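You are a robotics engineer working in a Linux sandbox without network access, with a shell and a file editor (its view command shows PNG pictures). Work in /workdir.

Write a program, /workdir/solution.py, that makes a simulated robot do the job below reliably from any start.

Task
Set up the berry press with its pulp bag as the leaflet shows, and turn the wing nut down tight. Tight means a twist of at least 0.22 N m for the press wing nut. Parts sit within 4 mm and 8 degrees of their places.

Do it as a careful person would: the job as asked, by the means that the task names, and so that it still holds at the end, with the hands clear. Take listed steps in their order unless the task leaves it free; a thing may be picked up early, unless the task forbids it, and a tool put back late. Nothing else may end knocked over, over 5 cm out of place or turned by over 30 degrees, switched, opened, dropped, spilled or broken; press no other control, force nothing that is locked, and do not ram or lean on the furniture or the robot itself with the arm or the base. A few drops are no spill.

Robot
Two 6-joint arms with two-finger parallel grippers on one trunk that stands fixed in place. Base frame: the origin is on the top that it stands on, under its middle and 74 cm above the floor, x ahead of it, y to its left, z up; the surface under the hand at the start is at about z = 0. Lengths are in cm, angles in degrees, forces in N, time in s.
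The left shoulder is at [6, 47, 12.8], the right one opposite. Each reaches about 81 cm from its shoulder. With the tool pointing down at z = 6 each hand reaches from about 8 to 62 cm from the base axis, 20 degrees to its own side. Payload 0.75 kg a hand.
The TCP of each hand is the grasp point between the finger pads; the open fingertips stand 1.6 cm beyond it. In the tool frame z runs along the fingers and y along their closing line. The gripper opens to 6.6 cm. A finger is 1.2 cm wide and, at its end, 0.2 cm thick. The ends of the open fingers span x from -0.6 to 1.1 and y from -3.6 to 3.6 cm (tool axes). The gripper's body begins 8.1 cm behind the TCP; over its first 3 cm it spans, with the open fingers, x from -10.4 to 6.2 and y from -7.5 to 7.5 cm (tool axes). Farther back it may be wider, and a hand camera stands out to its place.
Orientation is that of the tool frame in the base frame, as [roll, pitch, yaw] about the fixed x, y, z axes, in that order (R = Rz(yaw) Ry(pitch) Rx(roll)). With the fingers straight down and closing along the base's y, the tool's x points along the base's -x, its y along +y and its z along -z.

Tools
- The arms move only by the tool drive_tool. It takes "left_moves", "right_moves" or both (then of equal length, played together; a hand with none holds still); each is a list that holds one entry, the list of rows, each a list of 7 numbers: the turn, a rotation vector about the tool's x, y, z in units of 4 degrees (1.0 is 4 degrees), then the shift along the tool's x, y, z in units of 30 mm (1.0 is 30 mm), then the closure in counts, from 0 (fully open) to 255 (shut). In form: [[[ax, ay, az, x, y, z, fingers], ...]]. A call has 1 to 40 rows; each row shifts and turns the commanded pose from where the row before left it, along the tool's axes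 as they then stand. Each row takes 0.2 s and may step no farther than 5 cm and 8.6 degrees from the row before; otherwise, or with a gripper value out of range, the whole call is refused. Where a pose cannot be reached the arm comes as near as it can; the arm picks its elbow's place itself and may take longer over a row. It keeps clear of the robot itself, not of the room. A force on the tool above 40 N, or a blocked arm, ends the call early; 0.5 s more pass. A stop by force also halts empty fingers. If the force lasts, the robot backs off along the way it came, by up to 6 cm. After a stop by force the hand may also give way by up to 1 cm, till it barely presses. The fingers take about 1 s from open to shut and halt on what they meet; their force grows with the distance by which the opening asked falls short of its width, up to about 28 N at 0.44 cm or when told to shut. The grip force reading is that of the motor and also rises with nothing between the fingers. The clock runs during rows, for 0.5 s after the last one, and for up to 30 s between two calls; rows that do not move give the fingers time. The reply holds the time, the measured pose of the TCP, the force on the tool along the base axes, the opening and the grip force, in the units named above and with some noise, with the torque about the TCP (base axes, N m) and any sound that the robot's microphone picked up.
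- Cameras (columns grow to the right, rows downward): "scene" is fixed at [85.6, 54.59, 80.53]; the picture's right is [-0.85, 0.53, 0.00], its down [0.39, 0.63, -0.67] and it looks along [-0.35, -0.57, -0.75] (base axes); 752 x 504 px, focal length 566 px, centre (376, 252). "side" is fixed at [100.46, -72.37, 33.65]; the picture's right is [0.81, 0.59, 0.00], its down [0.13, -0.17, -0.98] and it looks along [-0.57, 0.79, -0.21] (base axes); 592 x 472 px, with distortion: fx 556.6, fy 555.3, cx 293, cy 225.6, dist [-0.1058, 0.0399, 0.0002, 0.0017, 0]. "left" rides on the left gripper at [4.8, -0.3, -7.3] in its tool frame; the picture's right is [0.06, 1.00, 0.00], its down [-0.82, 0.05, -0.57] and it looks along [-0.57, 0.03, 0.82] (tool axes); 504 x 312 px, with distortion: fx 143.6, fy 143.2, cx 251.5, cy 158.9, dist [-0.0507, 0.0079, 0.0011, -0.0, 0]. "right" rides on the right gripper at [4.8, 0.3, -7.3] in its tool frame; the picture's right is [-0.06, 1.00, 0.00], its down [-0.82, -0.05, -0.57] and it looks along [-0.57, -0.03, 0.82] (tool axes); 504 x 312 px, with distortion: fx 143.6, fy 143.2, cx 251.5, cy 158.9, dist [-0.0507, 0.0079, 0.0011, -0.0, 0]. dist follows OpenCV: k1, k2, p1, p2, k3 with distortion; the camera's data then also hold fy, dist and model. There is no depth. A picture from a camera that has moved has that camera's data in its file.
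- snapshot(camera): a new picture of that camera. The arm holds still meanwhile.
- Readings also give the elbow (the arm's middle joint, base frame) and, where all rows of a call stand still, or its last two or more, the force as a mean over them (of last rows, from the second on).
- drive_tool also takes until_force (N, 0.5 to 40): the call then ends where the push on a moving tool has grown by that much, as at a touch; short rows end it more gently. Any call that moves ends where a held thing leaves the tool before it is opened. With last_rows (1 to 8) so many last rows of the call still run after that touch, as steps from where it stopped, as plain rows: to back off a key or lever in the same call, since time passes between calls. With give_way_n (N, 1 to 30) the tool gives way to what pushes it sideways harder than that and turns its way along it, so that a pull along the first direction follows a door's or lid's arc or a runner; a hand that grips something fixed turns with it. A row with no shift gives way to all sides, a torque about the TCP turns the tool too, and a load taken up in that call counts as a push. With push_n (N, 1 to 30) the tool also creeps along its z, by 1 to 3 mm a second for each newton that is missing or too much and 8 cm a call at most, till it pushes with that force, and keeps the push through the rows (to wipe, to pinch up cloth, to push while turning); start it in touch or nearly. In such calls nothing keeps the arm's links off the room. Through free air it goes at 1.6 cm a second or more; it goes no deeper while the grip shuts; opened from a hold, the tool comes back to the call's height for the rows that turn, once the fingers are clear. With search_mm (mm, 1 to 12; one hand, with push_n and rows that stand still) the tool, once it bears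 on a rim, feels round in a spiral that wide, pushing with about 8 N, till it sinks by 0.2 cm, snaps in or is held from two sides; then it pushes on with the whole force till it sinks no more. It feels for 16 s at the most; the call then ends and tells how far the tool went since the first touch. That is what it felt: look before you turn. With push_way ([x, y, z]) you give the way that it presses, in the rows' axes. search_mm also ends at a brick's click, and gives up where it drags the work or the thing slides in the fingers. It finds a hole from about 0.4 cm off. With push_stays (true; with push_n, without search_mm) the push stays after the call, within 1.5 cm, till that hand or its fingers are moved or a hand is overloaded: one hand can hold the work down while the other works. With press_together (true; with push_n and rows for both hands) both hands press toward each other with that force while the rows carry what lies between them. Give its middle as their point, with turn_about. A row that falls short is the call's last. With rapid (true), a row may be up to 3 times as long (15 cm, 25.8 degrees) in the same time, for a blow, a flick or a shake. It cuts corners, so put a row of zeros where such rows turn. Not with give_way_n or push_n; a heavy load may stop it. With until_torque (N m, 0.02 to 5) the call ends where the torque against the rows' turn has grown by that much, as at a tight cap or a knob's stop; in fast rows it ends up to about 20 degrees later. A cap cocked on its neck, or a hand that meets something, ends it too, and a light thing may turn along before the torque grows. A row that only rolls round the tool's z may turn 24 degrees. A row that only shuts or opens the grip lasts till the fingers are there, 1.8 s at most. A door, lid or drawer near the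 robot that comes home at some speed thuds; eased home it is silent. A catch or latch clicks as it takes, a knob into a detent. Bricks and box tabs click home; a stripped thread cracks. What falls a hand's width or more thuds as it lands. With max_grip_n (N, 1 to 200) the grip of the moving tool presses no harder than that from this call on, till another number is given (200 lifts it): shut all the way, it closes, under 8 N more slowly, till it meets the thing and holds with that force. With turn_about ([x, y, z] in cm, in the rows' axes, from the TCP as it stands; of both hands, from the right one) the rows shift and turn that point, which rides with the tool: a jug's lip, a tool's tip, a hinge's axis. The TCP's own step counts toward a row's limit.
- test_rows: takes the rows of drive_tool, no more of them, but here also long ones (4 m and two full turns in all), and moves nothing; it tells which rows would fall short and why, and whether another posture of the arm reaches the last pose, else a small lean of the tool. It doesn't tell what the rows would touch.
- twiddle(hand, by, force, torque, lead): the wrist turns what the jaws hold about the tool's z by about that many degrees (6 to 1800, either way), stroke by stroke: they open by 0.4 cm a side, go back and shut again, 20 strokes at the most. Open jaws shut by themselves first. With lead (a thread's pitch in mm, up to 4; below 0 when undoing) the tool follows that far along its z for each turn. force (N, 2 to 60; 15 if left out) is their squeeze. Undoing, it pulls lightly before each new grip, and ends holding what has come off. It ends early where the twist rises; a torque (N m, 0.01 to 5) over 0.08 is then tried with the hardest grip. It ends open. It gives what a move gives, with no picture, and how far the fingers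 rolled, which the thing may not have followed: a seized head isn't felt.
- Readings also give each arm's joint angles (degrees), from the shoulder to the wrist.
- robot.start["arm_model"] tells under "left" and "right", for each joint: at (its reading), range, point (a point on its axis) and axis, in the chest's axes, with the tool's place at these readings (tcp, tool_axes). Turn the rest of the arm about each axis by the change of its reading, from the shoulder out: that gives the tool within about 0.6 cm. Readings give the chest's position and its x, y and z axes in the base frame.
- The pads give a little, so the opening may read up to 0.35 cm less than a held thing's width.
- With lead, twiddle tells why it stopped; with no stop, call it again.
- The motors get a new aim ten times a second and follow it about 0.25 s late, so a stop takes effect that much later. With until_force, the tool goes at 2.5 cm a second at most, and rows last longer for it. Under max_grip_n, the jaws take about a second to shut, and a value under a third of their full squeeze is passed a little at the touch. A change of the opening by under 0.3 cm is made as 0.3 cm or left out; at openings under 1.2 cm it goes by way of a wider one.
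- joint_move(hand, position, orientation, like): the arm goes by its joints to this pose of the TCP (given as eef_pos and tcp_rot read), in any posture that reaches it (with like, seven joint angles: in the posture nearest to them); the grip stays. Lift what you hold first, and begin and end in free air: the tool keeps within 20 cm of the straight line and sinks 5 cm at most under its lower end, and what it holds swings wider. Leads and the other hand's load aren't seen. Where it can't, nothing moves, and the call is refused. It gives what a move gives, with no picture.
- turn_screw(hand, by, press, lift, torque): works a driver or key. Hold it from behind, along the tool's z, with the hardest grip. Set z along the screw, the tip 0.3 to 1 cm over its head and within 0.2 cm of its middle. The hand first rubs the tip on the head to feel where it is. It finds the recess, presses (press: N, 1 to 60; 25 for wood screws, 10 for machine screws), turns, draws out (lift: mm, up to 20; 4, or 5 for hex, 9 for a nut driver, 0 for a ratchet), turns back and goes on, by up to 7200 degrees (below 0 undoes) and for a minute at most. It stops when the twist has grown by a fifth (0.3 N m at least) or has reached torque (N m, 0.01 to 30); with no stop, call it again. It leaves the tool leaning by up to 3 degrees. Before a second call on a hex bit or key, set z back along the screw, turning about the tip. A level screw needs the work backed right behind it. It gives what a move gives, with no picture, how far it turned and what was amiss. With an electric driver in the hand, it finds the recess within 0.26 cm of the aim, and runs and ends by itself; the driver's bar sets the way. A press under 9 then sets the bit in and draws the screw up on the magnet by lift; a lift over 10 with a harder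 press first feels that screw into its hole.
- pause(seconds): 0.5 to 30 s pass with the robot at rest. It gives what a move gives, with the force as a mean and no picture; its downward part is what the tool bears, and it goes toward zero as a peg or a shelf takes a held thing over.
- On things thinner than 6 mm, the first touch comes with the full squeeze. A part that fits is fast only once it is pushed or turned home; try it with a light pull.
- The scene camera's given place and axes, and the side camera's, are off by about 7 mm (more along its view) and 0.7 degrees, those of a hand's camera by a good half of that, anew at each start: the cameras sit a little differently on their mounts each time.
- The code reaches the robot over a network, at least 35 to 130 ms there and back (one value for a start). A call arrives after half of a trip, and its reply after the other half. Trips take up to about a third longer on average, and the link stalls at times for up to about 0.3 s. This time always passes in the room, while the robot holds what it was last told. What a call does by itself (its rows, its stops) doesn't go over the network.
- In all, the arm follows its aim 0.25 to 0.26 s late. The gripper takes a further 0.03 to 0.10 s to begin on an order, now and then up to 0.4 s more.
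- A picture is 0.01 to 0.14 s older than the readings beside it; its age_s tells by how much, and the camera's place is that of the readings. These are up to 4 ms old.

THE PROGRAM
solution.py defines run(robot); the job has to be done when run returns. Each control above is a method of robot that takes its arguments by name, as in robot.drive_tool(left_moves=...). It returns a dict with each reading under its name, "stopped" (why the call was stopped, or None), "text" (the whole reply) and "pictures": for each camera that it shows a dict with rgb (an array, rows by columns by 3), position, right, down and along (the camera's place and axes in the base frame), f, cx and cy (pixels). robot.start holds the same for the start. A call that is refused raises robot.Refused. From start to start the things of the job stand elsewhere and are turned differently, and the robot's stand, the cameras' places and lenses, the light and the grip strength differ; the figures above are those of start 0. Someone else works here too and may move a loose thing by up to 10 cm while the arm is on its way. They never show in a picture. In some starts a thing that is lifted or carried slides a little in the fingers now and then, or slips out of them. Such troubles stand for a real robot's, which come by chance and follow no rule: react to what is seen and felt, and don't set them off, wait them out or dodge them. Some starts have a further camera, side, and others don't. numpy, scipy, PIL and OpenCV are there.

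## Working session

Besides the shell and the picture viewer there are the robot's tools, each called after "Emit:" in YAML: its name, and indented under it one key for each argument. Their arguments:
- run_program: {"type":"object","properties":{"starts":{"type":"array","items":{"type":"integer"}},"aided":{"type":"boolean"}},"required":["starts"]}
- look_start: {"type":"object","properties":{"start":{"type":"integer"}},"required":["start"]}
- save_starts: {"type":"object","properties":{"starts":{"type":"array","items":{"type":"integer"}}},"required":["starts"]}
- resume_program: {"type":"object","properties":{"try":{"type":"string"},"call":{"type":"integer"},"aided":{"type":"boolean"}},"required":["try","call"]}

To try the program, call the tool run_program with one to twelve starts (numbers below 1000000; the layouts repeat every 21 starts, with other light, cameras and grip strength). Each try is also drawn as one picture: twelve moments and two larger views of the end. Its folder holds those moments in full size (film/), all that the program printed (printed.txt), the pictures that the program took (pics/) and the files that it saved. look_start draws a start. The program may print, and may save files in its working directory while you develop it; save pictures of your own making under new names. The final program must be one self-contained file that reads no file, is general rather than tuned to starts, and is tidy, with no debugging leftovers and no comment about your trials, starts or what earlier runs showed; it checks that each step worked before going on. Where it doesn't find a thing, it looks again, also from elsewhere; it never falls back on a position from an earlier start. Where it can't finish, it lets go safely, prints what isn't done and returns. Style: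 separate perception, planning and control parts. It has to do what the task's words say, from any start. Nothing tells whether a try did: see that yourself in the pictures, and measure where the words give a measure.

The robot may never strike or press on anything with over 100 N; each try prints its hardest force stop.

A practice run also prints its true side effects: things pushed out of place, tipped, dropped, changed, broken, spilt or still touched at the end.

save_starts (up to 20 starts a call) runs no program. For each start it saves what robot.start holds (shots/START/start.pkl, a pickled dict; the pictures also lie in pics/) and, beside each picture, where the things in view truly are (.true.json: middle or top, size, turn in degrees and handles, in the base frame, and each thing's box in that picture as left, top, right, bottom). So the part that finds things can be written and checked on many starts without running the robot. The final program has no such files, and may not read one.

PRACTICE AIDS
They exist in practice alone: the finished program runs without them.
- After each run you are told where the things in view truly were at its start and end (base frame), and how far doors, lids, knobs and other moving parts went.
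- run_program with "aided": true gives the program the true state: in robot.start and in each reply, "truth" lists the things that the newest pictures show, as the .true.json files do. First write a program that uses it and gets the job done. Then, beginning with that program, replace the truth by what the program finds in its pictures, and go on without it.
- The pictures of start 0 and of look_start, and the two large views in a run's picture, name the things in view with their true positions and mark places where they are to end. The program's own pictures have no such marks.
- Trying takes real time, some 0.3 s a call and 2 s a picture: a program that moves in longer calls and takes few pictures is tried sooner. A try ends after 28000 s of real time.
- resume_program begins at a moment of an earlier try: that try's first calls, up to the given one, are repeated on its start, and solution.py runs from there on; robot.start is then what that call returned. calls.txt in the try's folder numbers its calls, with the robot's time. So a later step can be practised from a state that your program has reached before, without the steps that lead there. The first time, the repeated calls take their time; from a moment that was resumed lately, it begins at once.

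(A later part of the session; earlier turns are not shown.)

```bash
cd /workdir && cat src/b3_world.py src/d0_control.py
```

```text
# =============================================================================
# Perception: what is believed about the arms, the cameras and the things
# =============================================================================

COARSE, MEDIUM, FINE = (8, 5, 3, 2, 1.2, 0.8), (4, 2.5, 1.4, 0.8), (2, 1.3, 0.8)
FAINT, DOUBTED, SEEN, CLEAR, SURE = 0.15, 0.3, 0.4, 0.5, 0.65


class Hand:
    """Where an arm truly is: its joint readings, with learned errors of its joints, tool and camera."""

    JOINT_ERRORS = [spread(0.04, 0.08 + offset * np.eye(3)[axis])
                    for axis, offset in ((2, 1.2), (1, 1.0), (1, 1.2), (0, 2.8), (1, 2.0))]
    TOOL_ERROR, MOUNT_ERROR, DRIFT = spread(0.2, (0.6, 0.6, 3.0)), spread(0.5, 0.4), spread(0.1, 0.2)

    def __init__(self, side, start, belief):
        self.side, self.belief = side, belief
        self.linkage = Linkage(np.round(np.add(start["chest position"], start["arm_model"][side]["point"][1]), 1))
        self.read = self.read_pose(start)
        self.given_mount = inv(self.read) @ camera_pose(start["pictures"][side])
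        *self.errors, self.drift, self.mount = (belief.add(SAME, spread()) for _ in range(8))
        self.take(start)

    def forget_errors(self):
        """Go by the readings alone, which tell the tool's position better than its turn."""
        for error, covariance in zip(self.errors + [self.drift], self.JOINT_ERRORS + [self.TOOL_ERROR, self.DRIFT]):
            self.belief.reset(error, SAME, covariance)
        self.belief.pin(self.chain(), 0.45)
        self.belief.reset(self.mount, self.given_mount, self.MOUNT_ERROR)

    def read_pose(self, reply):
        axes = Rotation.from_euler("xyz", reply[self.side + "_tcp_rot"], degrees=True).as_matrix()
        return pose(reply[self.side + "_eef_pos"], axes)

    def take(self, reply):
        travel = np.dot(gap_between(self.read, self.read_pose(reply)), (1, 0.3))
        self.belief.fade(self.drift, self.DRIFT, np.exp(-(travel + min(3 * travel, 1)) / 15))
        self.read, self.width = self.read_pose(reply), reply[self.side + "_gripper_width"]
        self.twist = -np.dot(reply[self.side + "_moment"], self.read[:3, 2])
        self.q, self.angles = self.linkage.inverse(self.read), list(reply[self.side + "_joint angles"])

    def chain(self, q=None):
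        links = self.linkage.links(self.q if q is None else q)
        return [link for pair in zip(links, self.errors) for link in pair] + [self.drift]

    def tool(self, q=None):
        return pose_of(self.chain(q))

    def joints_for(self, T):
        """The joint readings at which the tool truly is at T."""
        q = self.linkage.inverse(T)
        for _ in range(3):
            q = self.linkage.inverse(T @ inv(self.tool(q)) @ self.linkage.forward(q))
        return q

    def bodies(self, trace_fingers=False):
        chain = self.chain()
        bodies = [Body(mesh, [pose_of(chain[:links])], False)
                  for mesh, links in ((UPPER_ARM, 4), (FOREARM, 6), (WRISTS[self.side], 8), (PALM, len(chain)))]
        for side, (wedge, knuckle) in FINGERS.items():
            finger = chain + [pose((0, side * self.width / 2, 0))]
            bodies += [Body(wedge, finger, trace_fingers, self), Body(knuckle, finger, False)]
        return bodies


class Thing:
    """A thing of the job. Its place is in the axes of its holder: the board, the press's base or a hand."""

    def __init__(self, kind, belief):
        self.kind, self.mesh = kind, kind.mesh
        self.place = belief.add(SAME, spread())
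        self.holder, self.known = None, False

    def chain(self):
        return (self.holder.chain() if self.holder else []) + [self.place]

    @property
    def T(self):
        return pose_of(self.chain())


def matches_of(outlines, least=25):
    """For each owner that shows enough of itself: the share of its edges that the pictures bear out."""
    support = {}
    for outline in outlines:
        support.setdefault(outline.body.owner, []).extend(outline.support())
    return {owner: np.mean(values) for owner, values in support.items() if len(values) >= least}


class World:
    def __init__(self, robot):
        self.robot, self.belief = robot, Belief()
        self.hands = {side: Hand(side, robot.start, self.belief) for side in ("left", "right")}
        self.stands = {name: self.belief.add(camera_pose(picture), spread(0.9, 0.8))
                       for name, picture in sorted(robot.start["pictures"].items()) if name not in self.hands}
        self.things = [Thing(kind, self.belief) for kind in
                       (BOARD, BASE, LEAFLET, BAG, GRATE, DRUM, NUT, RING, PLATE, PLATE, BLOCK, BLOCK, YOKE)]
        self.board, self.base, self.leaflet = self.things[:3]
        self.balance, self.table, self.earlier = {}, None, []

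    def all(self, kind):
        return [thing for thing in self.things if thing.kind is kind]

    def take(self, reply):
        for hand in self.hands.values():
            hand.take(reply)

    def view(self, camera):
        """A new picture, its colours set against the board's."""
        hand = self.hands.get(camera)
        picture = self.robot.snapshot(camera=camera)["pictures"][camera]
        view = View(picture, hand.chain() + [hand.mount] if hand else [self.stands[camera]])
        points = TABLE_GRID[::4, ::4].reshape(-1, 3) + BOARD_TOP * UP
        if self.board.known:
            points = points[past_edge(self.board.T, points)[0] < -1.5]
            points = points[~hidden(view.T[:3, 3], points, self.bodies(()))]
        else:
            points = points[(np.abs(points[:, :2] - (45, 0)) < (15, 30)).all(1)]
        tint = view.commonest_tint(points)
        if tint is not None:
            self.balance.setdefault(camera, []).append(tint)
        tints = self.balance.get(camera, [np.array([np.percentile(view.tints[..., 0], 80), 0, 0])])
        view.tints -= np.r_[tints[-1][0], np.median(tints, 0)[1:]].astype(np.float32)
        return view

    def bodies(self, traced):
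        """Everything known as bodies, of which those of the given things and hands are traced."""
        bodies = [Body(thing.mesh, thing.chain(), thing in traced, thing) for thing in self.things if thing.known]
        return bodies + [body for hand in self.hands.values() for body in hand.bodies(hand in traced)]

    def match(self, views, traced, blurs):
        return matches_of(fit(self.belief, views, self.bodies(traced), blurs))

    def update(self, views, blurs=FINE, traced=None):
        """Learn from pictures, leaving out things that aren't where they should be. Returns the matches."""
        traced = self.things if traced is None else traced
        before = self.belief.saved()
        matches = self.match(views, traced, blurs)
        doubted = [owner for owner, match in matches.items() if match < DOUBTED]
        if doubted:
            self.belief.restore(before)
            matches.update(self.match(views, [owner for owner in traced if owner not in doubted], blurs))
        return matches

    def put(self, thing, T, covariance, holder=None):
        thing.holder, thing.known = holder, True
        self.belief.reset(thing.place, T, covariance)

    def stack(self, layers=len(STEPS)):
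        """The parts on the press, or those in its uppermost layers, from the bottom up."""
        stack = [[thing for thing in self.all(kind) if thing.holder is self.base] for kind in STEPS]
        return sum([layer for layer in stack if layer][-layers:], [])

    def held_by(self, hand):
        return next((thing for thing in self.things if thing.holder is hand), None)

    def lose(self, hand):
        """Whatever a hand held has to be searched for; its place tells where it was last."""
        thing = self.held_by(hand)
        if thing:
            self.put(thing, thing.T, spread())
            thing.known = False

    def jostle(self):
        """Allow for the press and the upper parts on it having been pushed a little."""
        self.belief.loosen(self.base.place, spread((0.15, 0.15, 0)))
        for thing in self.stack(3):
            self.belief.loosen(thing.place, spread((0.07, 0.07, 0.01), (0.1, 0.1, 2.0 * bool(thing.kind.period))))

    def lay(self, thing, T, shift, yaw):
        """Believe a thing to lie at T. Unless it stands flat on the board or the table, it may be tilted."""
        centre = apply(T, thing.mesh.centre)
        on_edge = -1 < past_edge(self.board.T, centre)[0] < thing.mesh.radius
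        on_press = thing.kind.seats and self.base.known and np.hypot(*apply(inv(self.base.T), centre)[:2]) < PAN_RADIUS
        height, tilt = (0.3, 7.0) if on_edge or tilt_of(T) > 1.5 or T[2, 3] > BOARD_TOP + 0.2 else (0.02, 0.2)
        covariance = spread((shift, shift, height), (tilt, tilt, yaw if thing.kind.period or tilt > 1 else 0))
        support = self.base if on_press else self.board
        self.put(thing, inv(support.T) @ T, covariance, support)

    def saved(self):
        return self.belief.saved(), [(thing.holder, thing.known) for thing in self.things]

    def restore(self, state):
        self.belief.restore(state[0])
        for thing, flags in zip(self.things, state[1]):
            thing.holder, thing.known = flags

    def choose(self, things, views, setups, blurs, least=SEEN, doubt=float):
        """Fit some things after each of some setups, and keep the best. Returns its match, or 0 if too poor."""
        before = best = self.saved()
        best_match = 0.0
        for setup in setups:
            setup()
            match = np.mean(list(self.match(views, things, blurs).values()) or 0) - doubt()
            if match > max(least, best_match):
                best, best_match = self.saved(), match
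            self.restore(before)
        self.restore(best)
        return best_match

    def calibrate(self, hand):
        """Learn a hand's errors anew: its camera's from where it shows the fingers, the arm's from the things."""
        hand.forget_errors()
        view = self.view(hand.side)
        hand.mount.T = hand.mount.T @ pose(guess_mount(view, trace([view], hand.bodies(True))))
        self.match([view], [hand], FINE)
        self.find_camera(view)

    def find_camera(self, view):
        """Bring a camera into line with the known things, starting from several turns of it."""
        turns = itertools.product(np.array([0, -13, 13]) / view.focal[0], repeat=2)
        setups = [partial(self.belief.steer, view.chain, (*way, 0)) for way in turns]
        return self.choose(self.things, [view], setups, COARSE, DOUBTED)

    def find_in_hand(self, thing, views, holds=()):
        """Find how a held part sits in the fingers: as before, as in one of some holds, or slid and swivelled."""
        def doubt():
            return min(np.dot(gap_between(last, thing.place.T), (0.06, 0.002)), 0.08)

        last = thing.place.T
        self.belief.loosen(thing.place, spread(0.2, 4))
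        for slides, swivels in (((0, -0.55, 0.55), (0, -16, 16)), ((0, -1.2, 1.2), range(-90, 91, 30))):
            slid = [pose(PINCH + (x, 0, z), rot("y", swivel)) @ shifted(last, -PINCH)
                    for x, z, swivel in itertools.product(slides, slides, swivels)]
            setups = [partial(self.put, thing, T, spread(0.25, 5), thing.holder) for T in (*holds, *slid)]
            if self.choose([thing], views, setups, MEDIUM, SEEN, doubt):
                break
        self.update(views, MEDIUM)

    def find_board(self, view):
        """Find the board, and the leaflet that hides a good part of it."""
        def assume(board):
            self.put(self.board, board, spread((3, 3, 0), (0, 0, 3)))
            self.lay(self.leaflet, guess_leaflet(view, board), 2.0, 4)

        self.choose([self.board], [view], [partial(assume, guess_board(view))], COARSE, DOUBTED)
        self.table = guess_table(view, self.board.T)
        return self.board.known

    def confirm(self, thing, views):
        """Whether a thing that a hand has come to is still where it was believed to be."""
        before = thing.T
        if thing.holder is not self.board:
            self.belief.loosen(thing.place, spread(0.15, 2))
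            return self.update(views, MEDIUM).get(thing, 0) > FAINT
        self.lay(thing, before, 0.4, 4)
        match = self.update(views, COARSE).get(thing, 0)
        if match < CLEAR:
            self.find(thing, views, match)
        return thing.known and np.less(gap_between(before, thing.T), (1.2, 12)).all()

    def unrest(self, thing):
        """Doubt about a thing's pose, where it floats or reaches well into other things."""
        points = np.vstack([apply(thing.T, thing.mesh.skin) + rise * UP for rise in (0, 0.3, 0.6)])
        gaps = np.min([other.mesh.distance(apply(inv(other.T), points)) for other in self.things
                       if other.known and thing not in (other, other.holder)] + [points[:, 2]], 0).reshape(3, -1)
        return 0.2 * max(gaps.min() - 0.5, 0) + 3 * (gaps < -0.1).mean(1).min()

    def find(self, thing, views, match=0.0):
        """Search for a thing. Its present pose, which has the given match, stands unless another is better."""
        kind, others = thing.kind, [body for body in self.bodies(()) if body.owner not in (self.board, thing)]

        def consider(guesses, shift):
            setups = [partial(self.lay, thing, T, shift, 12) for T in distinct(kind, guesses)]
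            return self.choose([thing], views, setups, MEDIUM, max(SEEN, match + 0.05), partial(self.unrest, thing)) or match

        thing.known &= match > FAINT or thing.holder is self.base
        if kind is LEAFLET:
            return consider([guess_leaflet(view, self.board.T) for view in views], 2.0)
        frees = [unexplained(view, others) for view in views]
        for rests in ((SAME,),):
            if match < SURE:
                match = consider([T for view, free in zip(views, frees)
                                  for T in guess_poses(view, free, kind, rests, self.board.T, self.table)], 0.2 * kind.mesh.radius)
        if match < SURE - 0.1 and kind.seats and len(views) > 1:
            frees = [np.maximum(free, changed(view, self.earlier)) for view, free in zip(views, frees)]
            match = consider(guess_fallen(views, frees, kind, self.table), 0.5)
        return match

    def discover(self, camera):
        """Find the board with one camera, and use the things that it shows to bring the others into line."""
        view = self.view(camera)
        if self.find_board(view):
            for thing in self.things[1:]:
                self.find(thing, [view])
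            for other in self.stands.keys() - {camera}:
                self.find_camera(self.view(other))
            for hand in self.hands.values():
                self.calibrate(hand)
            for thing in self.things:
                thing.known &= thing in (self.board, self.leaflet)
        return self.board.known

    def survey(self):
        """Look with all cameras, and search for each uncovered thing that doesn't show clearly where it should be."""
        views = [self.view(camera) for camera in (*self.stands, *self.hands)]
        matches = self.update(views, MEDIUM)
        for thing in self.things[1:]:
            match = matches.get(thing, float(thing.known))
            if thing.holder in (None, self.board) and match < CLEAR or thing in self.stack(1) and match < SEEN:
                self.find(thing, views, match)
        if all(thing.known for thing in self.things):
            self.earlier = views


# =============================================================================
# Control: servoing an arm whose joints sag and stick
# =============================================================================

SHUT = 255


class Setback(Exception):
    """A step went wrong in a way that a new look and another try may mend."""


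def sag(q):
    """How far the arm's own weight turns each joint (degrees)."""
    s, c = np.sin(np.radians(q)), np.cos(np.radians(q))
    level, steep = np.sin(np.radians(q[1] + q[2])), -np.cos(np.radians(q[1] + q[2]))
    hand = level * c[4] - steep * s[4] * c[3]
    return np.array([0, 0.17 * c[1] + 0.85 * s[1] + 0.45 * level + 0.2 * hand, 0.75 * level + 0.2 * hand,
                     -0.5 * level * s[4] * s[3], 0.5 * (level * c[4] * c[3] - steep * s[4]), 0])


class Arm:
    """Each joint is aimed beyond where it is wanted, by a learned lead for either way of turning."""

    FRICTION = np.array([0.22, 0.72, 0.48, 0.2, 0.15, 0.36])

    def __init__(self, robot, world, side):
        self.robot, self.world, self.side, self.hand = robot, world, side, world.hands[side]
        self.closure = 0
        self.start_afresh()

    def start_afresh(self):
        """Want the arm where it is, and forget what was commanded and learned."""
        linkage = self.hand.linkage
        self.wanted, self.ways, self.aim = np.clip(self.hand.q, linkage.LOW, linkage.HIGH), np.zeros(6), None
        self.leads = self.unloaded = np.outer((-1, 1), self.FRICTION)

    def aim_for(self, q):
        self.ways = np.clip(self.ways + 7 * (q - self.wanted), -1, 1)
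        self.wanted = q
        lead = self.leads.mean(0) + self.ways * (self.leads[1] - self.leads[0]) / 2
        return self.hand.linkage.forward(q - sag(q) + lead)

    def synchronise(self):
        """Set the robot's commanded pose, from which all rows count, to where the arm is."""
        self.aim = self.aim_for(self.wanted)
        with suppress(self.robot.Refused):
            self.world.take(self.robot.joint_move(
                hand=self.side, position=self.aim[:3, 3].tolist(), like=self.hand.angles,
                orientation=Rotation.from_matrix(self.aim[:3, :3]).as_euler("xyz", degrees=True).tolist()))

    def drive(self, path, **options):
        """Pass through wanted joint angles, a row for each."""
        if self.aim is None:
            self.synchronise()
        rows, postures = [], []
        for q in path:
            for aim in line_between(self.aim, self.aim_for(q), 4.8, 8.4):
                step = twist_between(SAME, inv(self.aim) @ aim)
                rows.append(np.r_[np.degrees(step[3:]) / 4, step[:3] / 3, self.closure].round(6).tolist())
                postures.append(q)
                self.aim = aim
        for first in range(0, len(rows), 40):
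            reply = self.robot.drive_tool(**{self.side + "_moves": [rows[first:first + 40]]}, **options)
            self.world.take(reply)
            self.check(reply, self.hand.linkage.forward(postures[first:first + 40][-1]))

    def check(self, reply, T):
        """Make sure that the arm has followed its rows and still has what it held."""
        astray = "out of reach" in reply["text"] or np.greater(gap_between(T, self.hand.read), (3.5, 20)).any()
        if reply["stopped"] or astray:
            self.start_afresh()
        if "left the tool" in str(reply["stopped"]) or self.closure == SHUT and self.hand.width < 0.25:
            self.world.lose(self.hand)
            raise Setback(f"the {self.side} hand is empty")
        if reply["stopped"] or astray:
            raise Setback(f"the {self.side} arm didn't get where it was sent")

    def learn(self, q, gain=0.35):
        """Correct the leads by how far the joints have ended from q, as far as that shows at the tool."""
        error = self.hand.q - q
        J = self.hand.linkage.jacobian(q) * np.repeat((1, 6), 3)[:, None]
        telling = J.T @ np.linalg.solve(J @ J.T + 0.1 ** 2 * np.eye(6), J @ error)
        self.leads = self.leads - gain * telling * (0.65 + np.outer((-0.35, 0.35), self.ways))
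        half = np.clip((self.leads[1] - self.leads[0]) / 2, 0.5 * self.FRICTION, 1.4 * self.FRICTION)
        self.leads = np.clip(self.leads.mean(0), -1.5, 1.5) + np.outer((-1, 1), half)
        self.wanted = self.wanted + telling

    def travel(self, q):
        """Go to a posture by a clear route."""
        stops = Room(self.world, self.hand).route(self.hand.q, q, self.hand.width)
        if stops is None:
            raise Setback(f"the {self.side} arm has no clear route")
        legs = [(a, b) for a, b in zip(stops, stops[1:]) if not np.allclose(a, b)]
        self.drive([q for leg in legs for q in joint_line(*leg, 2.2, eased=True)])

    def glide(self, T, step=0.6):
        """Take the tool straight to a true pose."""
        self.drive([self.hand.joints_for(P) for P in line_between(self.hand.tool(self.wanted), T, step)])

    def settle(self, T, point=PINCH, tolerance=0.08):
        """In free air, correct the tool until a point of it is where it would be with the tool at T."""
        leads, misses = self.leads, []
        for attempt in range(10):
            misses.append(np.linalg.norm((apply(self.hand.tool(), point) - apply(T, point)) * (1, 1, 0.6)))
            if misses[-1] < tolerance * 1.07 ** attempt:
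                break
            if attempt >= 4 and min(misses[-4:]) > 0.4:
                self.leads = leads
                self.relax()
                raise Setback(f"the {self.side} hand is blocked")
            self.learn(self.wanted)
            self.glide(T)

    def bring(self, thing, T, tolerance):
        """Take a held part straight to a pose."""
        self.glide(T @ inv(thing.place.T))
        self.settle(T @ inv(thing.place.T), thing.place.T[:3, 3], tolerance)

    def back_away(self):
        """Rise off whatever the fingertips may touch, then draw back."""
        start = self.hand.tool()
        self.glide(shifted(start, 0.5 * UP))
        self.glide(shifted(backed_off(start, BACK_OFF / 2), BACK_OFF / 2 * UP))

    def is_ready(self):
        return np.abs(self.hand.q - ready_posture(self.hand)).max() < 4

    def relax(self):
        """Stop pressing on whatever the hand touches."""
        self.wanted, self.ways = self.hand.q, np.zeros(6)
        self.drive([self.wanted])

    def descend(self, T):
        """Lower the tool onto a pose, keeping it on its line, until it is there or something holds it up."""
        start = wanted = height = self.hand.tool()[2, 3] - T[2, 3]
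        stalls = 0
        while height > 0.12 and stalls < 2:
            wanted = max(wanted - (0.25 if min(start - height, height) < 1.0 else 0.7), height - 0.7)
            self.learn(self.hand.joints_for(shifted(T, height * UP)))
            self.glide(shifted(T, wanted * UP), 0.4)
            before, height = height, self.hand.tool()[2, 3] - T[2, 3]
            stalls = stalls + 1 if before - height < 0.05 and height - wanted > 0.4 else 0
        return height

    def open(self, width):
        loaded, self.closure = self.closure == SHUT, round(SHUT * max(1 - width / WIDEST, 0))
        self.drive([self.wanted])
        if loaded:
            self.leads = self.unloaded

    def close(self, force):
        self.closure, self.unloaded = SHUT, self.leads
        self.drive([self.wanted] * 2, max_grip_n=force)
```

```bash
cd /workdir && cat src/c0_planning.py
```

```text
# =============================================================================
# Planning: clearance and routes
# =============================================================================

BACK_OFF = 4.5
UNSAFE = 0.4
WIDE_BERTH, NARROW_BERTH = 1.3, 0.6
HAND_BOX = Mesh(box(-3, 6.2, -6.5, 6.5, -9.5, 1.6, BLACK))


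@lru_cache(None)
def cloud(mesh, spacing):
    """Points all over a mesh, its corners first."""
    points = [mesh.points]
    for corners in mesh.points[mesh.faces]:
        n = int(2 * np.linalg.norm(corners - np.roll(corners, 1, 0), axis=1).max() / spacing) + 1
        points.append(np.array([(i, j, n - i - j) for i in range(n + 1) for j in range(n + 1 - i)]) @ corners / n)
    points = np.vstack(points)
    return points[np.unique(np.round(points / spacing), axis=0, return_index=True)[1]]


@lru_cache(None)
def hand_cloud(width):
    """Points on the hand in the tool's axes, and how far each may stray: the farther from the pinch, the more."""
    points = [cloud(PALM, 1.4), cloud(LENS, 1.0)]
    for side, (wedge, knuckle) in FINGERS.items():
        finger = np.vstack([cloud(PAD, 0.3) * (1, side, 1), cloud(wedge, 0.55), cloud(knuckle, 0.9)])
        points.append(finger + (0, side * (width / 2 + 0.05), 0))
    points = np.vstack(points)
    return points, 0.15 + 0.03 * (1.6 - points[:, 2])


def backed_off(T, distance=BACK_OFF):
    return T @ pose((0, 0, -distance))


class Room:
    """What is in the way of one arm just now. The leaflet, which tips easily, is given an extra berth."""

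    def __init__(self, world, hand, without=None, berth=WIDE_BERTH):
        self.hand, self.board = hand, world.board.T
        self.obstacles = [(thing.mesh, inv(thing.T), berth * (thing is world.leaflet)) for thing in world.things
                          if thing.known and thing.holder is not hand and thing not in (without, world.board)]
        for other in world.hands.values():
            if other is not hand:
                self.obstacles += [(body.mesh, inv(body.T), 1.5) for body in other.bodies()[:4]]
                self.obstacles.append((HAND_BOX, inv(other.tool()), 1.0))
        self.load = [apply(thing.place.T, cloud(thing.mesh, 0.9)) for thing in world.things
                     if thing.holder is hand and thing is not without]

    def gaps(self, points):
        """The distance of each point from the nearest thing."""
        return np.min([mesh.distance(apply(T, points)) - margin for mesh, T, margin in self.obstacles], 0)

    def probe(self, T, width):
        """For points on the arm and its load: their distance from things and from the table, and how far they stray."""
        hand, strays = hand_cloud(round(width, 1))
        links = self.hand.linkage.links(self.hand.linkage.inverse(T))
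        arm = [apply(reduce(np.matmul, links[:count]), cloud(mesh, 1.6))
               for mesh, count in ((FOREARM, 3), (WRISTS[self.hand.side], 4))]
        points = np.vstack([apply(T, np.vstack([hand] + self.load))] + arm)
        strays = np.r_[strays, np.full(sum(map(len, self.load)), 0.3), np.full(sum(map(len, arm)), 0.9)]
        return self.gaps(points), points[:, 2] - BOARD_TOP * (past_edge(self.board, points)[0] < strays), strays

    def clearance(self, T, width):
        """The room to spare in cm with the tool at T."""
        gaps, heights, strays = self.probe(T, width)
        return (np.minimum(gaps, heights) - strays).min()

    def safety(self, T, width):
        """The room with the tool at T, in units of how far the arm strays. Being near the table does no harm."""
        gaps, heights, strays = self.probe(T, width)
        return (gaps / strays).min() if (heights > 2.5 * strays - 0.3).all() else 0.0

    def route(self, start, end, width):
        """Joint angles to pass through on a clear way between two postures, or None."""
        linkage = self.hand.linkage
        ends = [linkage.forward(q) for q in (start, end)]
        tight = [self.clearance(self.hand.tool(q), width) for q in (start, end)]

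        @lru_cache(None)
        def spare(q):
            """The room at a posture; near a cramped end, as little as there is counts as plenty."""
            room, T = self.clearance(self.hand.tool(q), width), linkage.forward(q)
            excused = any(room > least - 0.15 + 0.1 * gap_between(T, E)[0] for least, E in zip(tight, ends))
            return np.inf if excused else room

        def clear_of(T, back, height):
            T = backed_off(T, back)
            return linkage.inverse(shifted(T, max(height - T[2, 3], 0) * UP))

        exits = [[clear_of(T, back, height) for T, back in zip(ends, backs)]
                 for backs in ((0, 0), (4, 0), (0, 4), (4, 4)) for height in (9, 15, 21, 26, 31)]
        detours = [[]] + exits + [[first, ready_posture(self.hand), last] for first, last in exits]
        offsets = np.random.default_rng(0).normal((0, -12, 0, 0, 0, 0), 15, (3 * len(exits), 6))
        detours += [[first, (first + last) / 2 + offset, last] for (first, last), offset in zip(3 * exits, offsets)]
        for margin, vias in itertools.product((1.5, 0.6, 0.0), detours):
            stops = [start] + [q for q in vias if linkage.allows(q)] + [end]
            probes = [tuple(q) for a, b in zip(stops, stops[1:]) for q in joint_line(a, b, 1.2)]
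            if all(spare(q) > margin for first in (3, 1, 2, 0) for q in probes[first::4]):
                return stops
        return None


def joint_line(a, b, step, eased=False):
    """Postures from a (left out) to b, between which the hand moves by about `step` cm."""
    shares = np.linspace(0, 1, int(np.linalg.norm((b - a) * (1, 1, 0.7, 0.4, 0.4, 0.35)) / step) + 2 + 2 * eased)[1:]
    return a + np.outer(0.5 - 0.5 * np.cos(np.pi * shares) if eased else shares, b - a)


def ready_posture(hand, x=42, y=33, z=27):
    """High over the hand's own end of the board, clear of the other arm and looking down on the parts."""
    side = np.sign(hand.linkage.shoulder[1])
    return hand.linkage.inverse(pose((x, y * side, z), lean_axes(-35 * side, 15)))


# =============================================================================
# Planning: grips, and where to take a part up and put it down
# =============================================================================

# tool: the tool's pose in the part's axes. width: what the fingers close on.
Grip = namedtuple("Grip", "tool width cost")
# twin: a turn of the part's axes that leaves its look unchanged. opening, skew: how the fingers come at it.
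# target: where it goes, in the axes of the support. sequel: the transfer of a hand that takes it over there.
Transfer = namedtuple("Transfer", "cost thing hand grip twin opening skew support target sequel", defaults=[None])


def is_astride(mesh, tool, opening):
    """Whether the open fingers get to a pose in a part's axes without touching the part."""
    points = hand_cloud(round(opening, 1))[0]
    return all(mesh.distance(apply(backed_off(tool, back), points)).min() > 0.1 for back in (0, 1.5))


def skewed(tool, skew):
    """A grip turned about its pinch, to reach a far part. The closing fingers then turn the part into line."""
    return swung(tool, apply(tool, PINCH), skew)


def pinches(mesh, point, across, width, cost=0.0, depth=0.0):
    """Grips from all round a point. The fingers close along a heading (None: along z) and reach on by `depth`."""
    grips = []
    for side, lean in itertools.product((-90, 90), range(-180, 180, 9)):
        if across is None:
            axes, extra = rot("y", 90) @ lean_axes(side, lean), 0.0
        else:
            axes, extra = lean_axes(across + side, lean), 0.15 * (lean < 0) + min(abs(lean) / 130, 0.5) ** 2
        grips.append(Grip(pose(point, axes) @ pose(depth * UP - PINCH), width, cost + extra))
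    return [grip for grip in grips if is_astride(mesh, grip.tool, width + 0.4)]


def wall_pinches(point, lean, cost):
    """Grips on the bag's wall, leaning away from its middle so that the hand keeps clear of the spindle."""
    return [Grip(pose(point, lean_axes(180, lean) @ rot("z", roll)) @ pose(-PINCH), 4.25, cost) for roll in (-90, 90)]


@lru_cache(None)
def grips_of(kind):
    """The grips that a part offers. The dear ones are for when it lies badly."""
    if kind is BAG:
        return wall_pinches((3.15, 0, 1.95), 25, 0.0) + wall_pinches((3.35, 0, 2.5), 29, 4.0)
    sites = {
        GRATE: [((0, 0, 1.6), 90, 2.4), ((4.4, 0, 0.27), None, 0.55, 4)],
        DRUM: [((5.76, 0, 6.1), 0, 1.0, 0, 0.7)],
        PLATE: [((x, 2.6, z), 90, 1.6, 0.1 * abs(x)) for x, z in ((-2, 2), (-0.6, 2.2), (0.6, 2.2), (2, 2))]
               + [((x, 2.55, 0.4), 90, 5.05, 5) for x in (-1.2, 1.2)]
               + [((x, y, 0.49), None, 1.0, 4) for x, y in ((-2.2, 0.9), (0, 4.3), (2.2, 0.9))],
        BLOCK: [((0, y, 1.65), 0, 1.78, 0.06 * y * y) for y in (1, 2, 3)]
               + [((x, 3, 0.99), None, 2.0, 4) for x in (-0.4, 0.4)],
        YOKE: [((0, 0, 2.25), across, 2.56, 0.6) for across in range(0, 180, 30)]
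              + [((x, 0, 1.0), 90, 3.58, x) for x in (0, 2.6)] + [((2.3, y, 0.94), None, 0.7, 4) for y in (-1, 1)],
        RING: [((0, 0, 0.9), 90, 3.16)],
        NUT: [((0, 0, 1.1), 90, 2.56), ((2.3, 0, 1.5), 90, 0.76, 1.5)]
             + [((0, y, 0.99), None, 2.0, 4) for y in (-0.7, 0.7)],
    }
    return [grip for site in sites[kind] for grip in pinches(kind.mesh, *site)]


def alike(kind, T):
    """The poses in which a part looks the same as at T."""
    return [T @ turn("z", yaw) for yaw in range(0, 360, kind.period or 12)]


def poise(kind):
    """How a part is held over its seat. The bag is tipped towards the hand to leave the inner finger room."""
    return pose((0, 0, 0.7), rot("y", 9)) if kind is BAG else SAME


def rise_from(world, kind, T):
    """How far a part at T has to go straight up to be free."""
    x, y, z = apply(inv(world.base.T), T[:3, 3])
    if np.hypot(x, y) < (5 if kind is DRUM else 1.5) and kind not in (PLATE, BLOCK):
        return max(ROD_TOP - z, 0) + 1.5
    return 4.5 if z > PAN_FLOOR else 3.5


def standing(mesh, spot, axes):
    """The pose with these axes in which a mesh has its middle over a spot and its lowest point level with it."""
    return pose(spot - np.r_[(axes @ mesh.centre)[:2], (mesh.points @ axes[2]).min()], axes)


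def free_spots(room, mesh, count=13):
    """Points on the board, well apart, with room for a part."""
    cells = TABLE_GRID[::3, ::3].reshape(-1, 3) + BOARD_TOP * UP
    cells = cells[(past_edge(room.board, cells)[0] < -mesh.half.max() - 1) & (cells[:, 0] > room.board[0, 3] - 12)]
    gaps, spots = np.minimum(room.gaps(cells + UP), room.gaps(cells + 3 * UP)), []
    while len(spots) < count and gaps.max() > mesh.half.max() + 1.5:
        spots.append(cells[gaps.argmax()])
        gaps[np.linalg.norm(cells - spots[-1], axis=1) < 9] = 0
    return spots


@lru_cache(None)
def hand_tree(width):
    return cKDTree(hand_cloud(width)[0])


def crowding(T, width, other_width):
    """A cost for a second hand at T in the first one's axes; infinite where the two could touch."""
    (_, strays), (points, other_strays) = hand_cloud(round(width, 1)), hand_cloud(round(other_width, 1))
    if T[2, 2] > 0.35:
        return np.inf
    gaps, nearest = hand_tree(round(width, 1)).query(apply(T, points), distance_upper_bound=5)
    safety = (gaps / (other_strays + strays[nearest % len(strays)])).min()
    return 3 * max(1 - safety / 5, 0) ** 2 if safety > 1.7 else np.inf


def meeting(world, grips):
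    """Where over the press two hands, given by their rooms, best hold a part at once: (cost, its pose)."""
    across = sum(np.sign(room.hand.linkage.shoulder[1]) * grip.tool[:3, 2] for room, grip in grips.items())
    level = rot("x", np.degrees(np.arcsin(unit(across)[2]))) @ rot("z", -90 - heading(across))
    attitudes = [rot("z", yaw) @ rot("x", tip) @ rot("y", roll) @ level
                 for yaw in (-20, 0, 20) for tip in (-20, 0, 20) for roll in range(0, 360, 15)]
    poses = np.array([pose((world.base.T[0, 3] + ahead, 0, height), axes)
                      for ahead, height in ((0, 26), (6, 23), (6, 29), (12, 20)) for axes in attitudes])
    costs = sum(room.hand.linkage.strain(room.hand.linkage.inverse(backed_off(poses @ grip.tool, back))) / 2
                for room, grip in grips.items() for back in (0, BACK_OFF))
    for k in np.argsort(costs)[:6]:
        if costs[k] < np.inf and all(room.safety(backed_off(poses[k] @ grip.tool, back), grip.width) > 2
                                     for room, grip in grips.items() for back in (0, BACK_OFF)):
            return costs[k], poses[k]
    return np.inf, None


class TransferPlanner:
    """Finds a part's cheapest way to a seat: straight there, by a place on the board, or from hand to hand.

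    A table holds what each hand and grip costs at each place. It starts with the joints' strain alone, and
    the room for the hand is worked out only for entries that lie on the best way so far.
    """

    REGRASP, DEAD_END = 1.5, 50.0
    SKEWS = (0, -15, 15, -30, 30, -45, 45, -58, 58)

    def __init__(self, world, thing, seats, whim=0.0, berth=WIDE_BERTH):
        kind = thing.kind
        skews = self.SKEWS if kind.period and thing.holder is world.board and tilt_of(thing.T) < 25 else (0,)
        rooms = {hand: Room(world, hand, thing, berth) for hand in world.hands.values()}
        self.world, self.thing, self.held = world, thing, thing.holder in rooms
        self.seats, self.openings = len(seats), {}
        self.rows = [(room, grip) for room in rooms.values() for grip in grips_of(kind)]
        spots, yaws = free_spots(self.rows[0][0], kind.mesh), range(0, kind.period or 1, 20)
        places = [thing.T] + [world.base.T @ seat for seat in seats]
        for axes in (SAME[:3, :3], thing.T[:3, :3])[:1 + self.held]:
            places += [standing(kind.mesh, spot, rot("z", yaw) @ axes) for spot in spots for yaw in yaws]
        self.rises = np.array([rise_from(world, kind, T) for T in places])
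        self.poses = np.repeat([alike(kind, T) for T in places], len(skews), 1)
        self.poses[1:1 + self.seats] = self.poses[1:1 + self.seats] @ poise(kind)
        self.skews = np.resize(skews, self.poses.shape[1])
        tolls = np.where(self.skews, np.inf, 0.0) + [[0.4 * tilt_of(T)] for T in places]
        tolls[0] = np.where(self.skews, 0.8 + np.abs(self.skews) / 15, 0.0)
        if self.held:
            self.rows.append((rooms[thing.holder], Grip(inv(thing.place.T), thing.holder.width, 0.0)))
        self.costs = np.array([self.strains(*row, tolls) for row in self.rows])
        self.costs += whim * np.random.default_rng(round(100 * whim)).random(self.costs.shape)
        if self.held:
            self.costs[:, 0] = np.inf
            self.costs[-1, 0, 0], self.openings[len(self.rows) - 1, 0, 0] = 0.0, None

    def strains(self, room, grip, tolls):
        approaches = {skew: skewed(grip.tool, skew) for skew in set(self.skews)}
        tools, linkage = self.poses @ [approaches[skew] for skew in self.skews], room.hand.linkage
        possible = (tools[..., 2, 2] < -0.25) & (tolls < np.inf)
        costs, tools = np.full(possible.shape, np.inf), tools[possible]
        raised = tools.copy()
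        raised[:, 2, 3] += self.rises[np.nonzero(possible)[0]]
        costs[possible] = linkage.strain(linkage.inverse(np.array([tools, raised, backed_off(tools)]))).max(0)
        return costs + tolls + grip.cost / 2

    def examine(self, row, place, twin):
        """Add to an entry what the lack of room costs there, at the best opening of the fingers."""
        (room, grip), skew = self.rows[row], self.skews[twin]
        T, best = self.poses[place, twin] @ skewed(grip.tool, skew), (np.inf, None)
        safety = np.inf if not skew or is_astride(self.thing.mesh, skewed(grip.tool, skew), WIDEST) else 0.0
        lifts = [(shifted(T, share * self.rises[place] * UP), grip.width) for share in (0.5, 1)]
        for gap in (WIDEST,) if skew else (0.3, 0.55, 0.9):
            opening = min(grip.width + 2 * gap, WIDEST)
            for probe in [(backed_off(T, share * BACK_OFF), opening) for share in (0, 0.3, 1)] + lifts:
                safety = min(safety, room.safety(*probe)) if safety >= UNSAFE else 0.0
            cost, lifts = 2 * max(1 - safety / 5, 0) ** 2 + 2 * max(0.9 - gap, 0) ** 2, []
            if safety < UNSAFE or cost > best[0]:
                break
            best = cost, opening
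        self.costs[row, place, twin] += best[0]
        self.openings[row, place, twin] = best[1]

    def destination(self, entry):
        support = self.world.base if entry[1] <= self.seats else self.world.board
        return support, inv(support.T) @ self.poses[entry[1:]]

    def transfer(self, cost, entry, *destination):
        (room, grip), twin = self.rows[entry[0]], inv(self.thing.T) @ self.poses[entry[1:]]
        return Transfer(cost, self.thing, room.hand, grip, twin, self.openings[entry], self.skews[entry[2]], *destination)

    def solve(self, direct=True):
        """The first leg of the cheapest way and that way's cost, or None. A held part may go to a dead end."""
        costs, goals = self.costs.min(2), slice(1, 1 + self.seats)
        while True:
            firsts = costs[:, :1] + costs
            seconds = costs + costs[:, goals].min(1, keepdims=True, initial=np.inf) + self.REGRASP
            onward = seconds.min(0, initial=self.DEAD_END if self.held else np.inf)
            onward[0], onward[goals] = np.inf, 0.0 if direct else np.inf
            totals = firsts.min(0) + onward
            place = totals.argmin()
            if totals[place] == np.inf:
                return None
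            first, second = firsts[:, place].argmin(), seconds[:, place].argmin()
            way = [(first, 0), (first, place)]
            if 0 < onward[place] < self.DEAD_END:
                way += [(second, place), (second, 1 + costs[second, goals].argmin())]
            way = [(*entry, self.costs[entry].argmin()) for entry in way]
            doubtful = [entry for entry in way if entry not in self.openings]
            if not doubtful:
                return self.transfer(totals[place], way[0], *self.destination(way[1]))
            entry = min(doubtful, key=lambda entry: entry[1] or self.seats + 0.5)
            self.examine(*entry)
            costs[entry[:2]] = self.costs[entry[:2]].min()

    def cheapest(self, tolls):
        """For each row that has one, the cheapest examined entry and its cost with a toll for each place."""
        for row, costs in enumerate(self.costs):
            while (costs + tolls[:, None]).min() < np.inf:
                entry = row, *np.unravel_index((costs + tolls[:, None]).argmin(), costs.shape)
                if entry in self.openings:
                    yield self.costs[entry] + tolls[entry[1]], entry
                    break
                self.examine(*entry)

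    def solve_in_air(self):
        """The cheapest way on which one hand passes the part to the other, or None."""
        places, pairs, best = np.arange(len(self.poses)), [], None
        gives = self.cheapest(np.where(places, np.inf, 0.0))
        takes = self.cheapest(np.where(places, 3 * self.REGRASP * (places > self.seats), np.inf))
        twins = alike(self.thing.kind, SAME)[::1 if self.thing.kind.period else 5]
        for (first, give), (second, take), twin in itertools.product(gives, takes, twins):
            (giver, given), (taker, taken) = self.rows[give[0]], self.rows[take[0]]
            if giver is not taker:
                cramp = crowding(inv(given.tool) @ twin @ taken.tool, given.width + 0.8, taken.width + 1.6)
                pairs.append((first + second + cramp + 3 * self.REGRASP, give, take, twin))
        for cost, give, take, twin in sorted(pairs, key=lambda pair: pair[0])[:150]:
            if cost >= (best.cost if best else np.inf):
                break
            (giver, given), (taker, taken) = self.rows[give[0]], self.rows[take[0]]
            strain, T = meeting(self.world, {giver: given, taker: taken._replace(tool=twin @ taken.tool)})
            if cost + strain < (best.cost if best else np.inf):
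                sequel = Transfer(cost, self.thing, taker.hand, taken, twin, taken.width + 1.6, 0, *self.destination(take))
                best = self.transfer(cost + strain, give, self.world.base, inv(self.world.base.T) @ T, sequel)
        return best


def way_in(room, mesh, T, height):
    """The pose close to T, shifted and turned on the level, to which a part comes down with most room."""
    points = np.vstack([cloud(mesh, 0.4) + rise * T[2, :3] for rise in np.arange(0.25, max(height, 0.3), 0.7)])
    points = points[room.gaps(apply(T, points)) < 0.45]
    if not len(points):
        return T
    points = points[::len(points) // 1500 + 1]
    draws = np.vstack([np.zeros(6), np.random.default_rng(0).normal(0, (1, 1, 0, 0, 0, 1), (250, 6))])
    poses = [moved(T, draw * (0.15, 0.15, 0, 0, 0, 0.04)) for draw in draws]
    gaps = np.array([room.gaps(apply(P, points)).min() for P in poses])
    return poses[np.argmin((np.maximum(0.15 - gaps, 0) / 0.04) ** 2 + (draws ** 2).sum(1))]


class Fork:
    """The open fingers astride the nut's hub, as nearly upright as the arm reaches; rolling the hand turns the nut."""

    OPENING, HEIGHT, MIDDLE, BACK = 4.6, 1.6, np.array([0.2, 0.0, 0.9]), 3.8
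    FIRST_ROLL, LAST_ROLL, SLACK = -80, 160, 60

    def __init__(self, world):
        self.nut = world.all(NUT)[0]
        options = []
        for self.hand, self.lean in itertools.product(world.hands.values(), range(0, 41, 2)):
            strain = self.hand.linkage.strain(self.hand.joints_for(self.tool(0, self.BACK)))
            options.append((strain + (self.lean / 22) ** 2, self.hand, self.lean))
        _, self.hand, self.lean = min(options, key=lambda option: option[0])

    def towards(self):
        return heading(self.nut.T[:3, 3] - self.hand.linkage.shoulder)

    def tool(self, roll, back=0.0):
        axes = lean_axes(self.towards(), self.lean) @ rot("z", roll)
        return backed_off(pose(self.nut.T[:3, 3] + self.HEIGHT * UP, axes) @ pose(-self.MIDDLE), back)

    def entry(self):
        """The earliest roll at which the fingers pass between the wings."""
        return (self.towards() - yaw_of(self.nut.T) - self.FIRST_ROLL) % 180 + self.FIRST_ROLL
```

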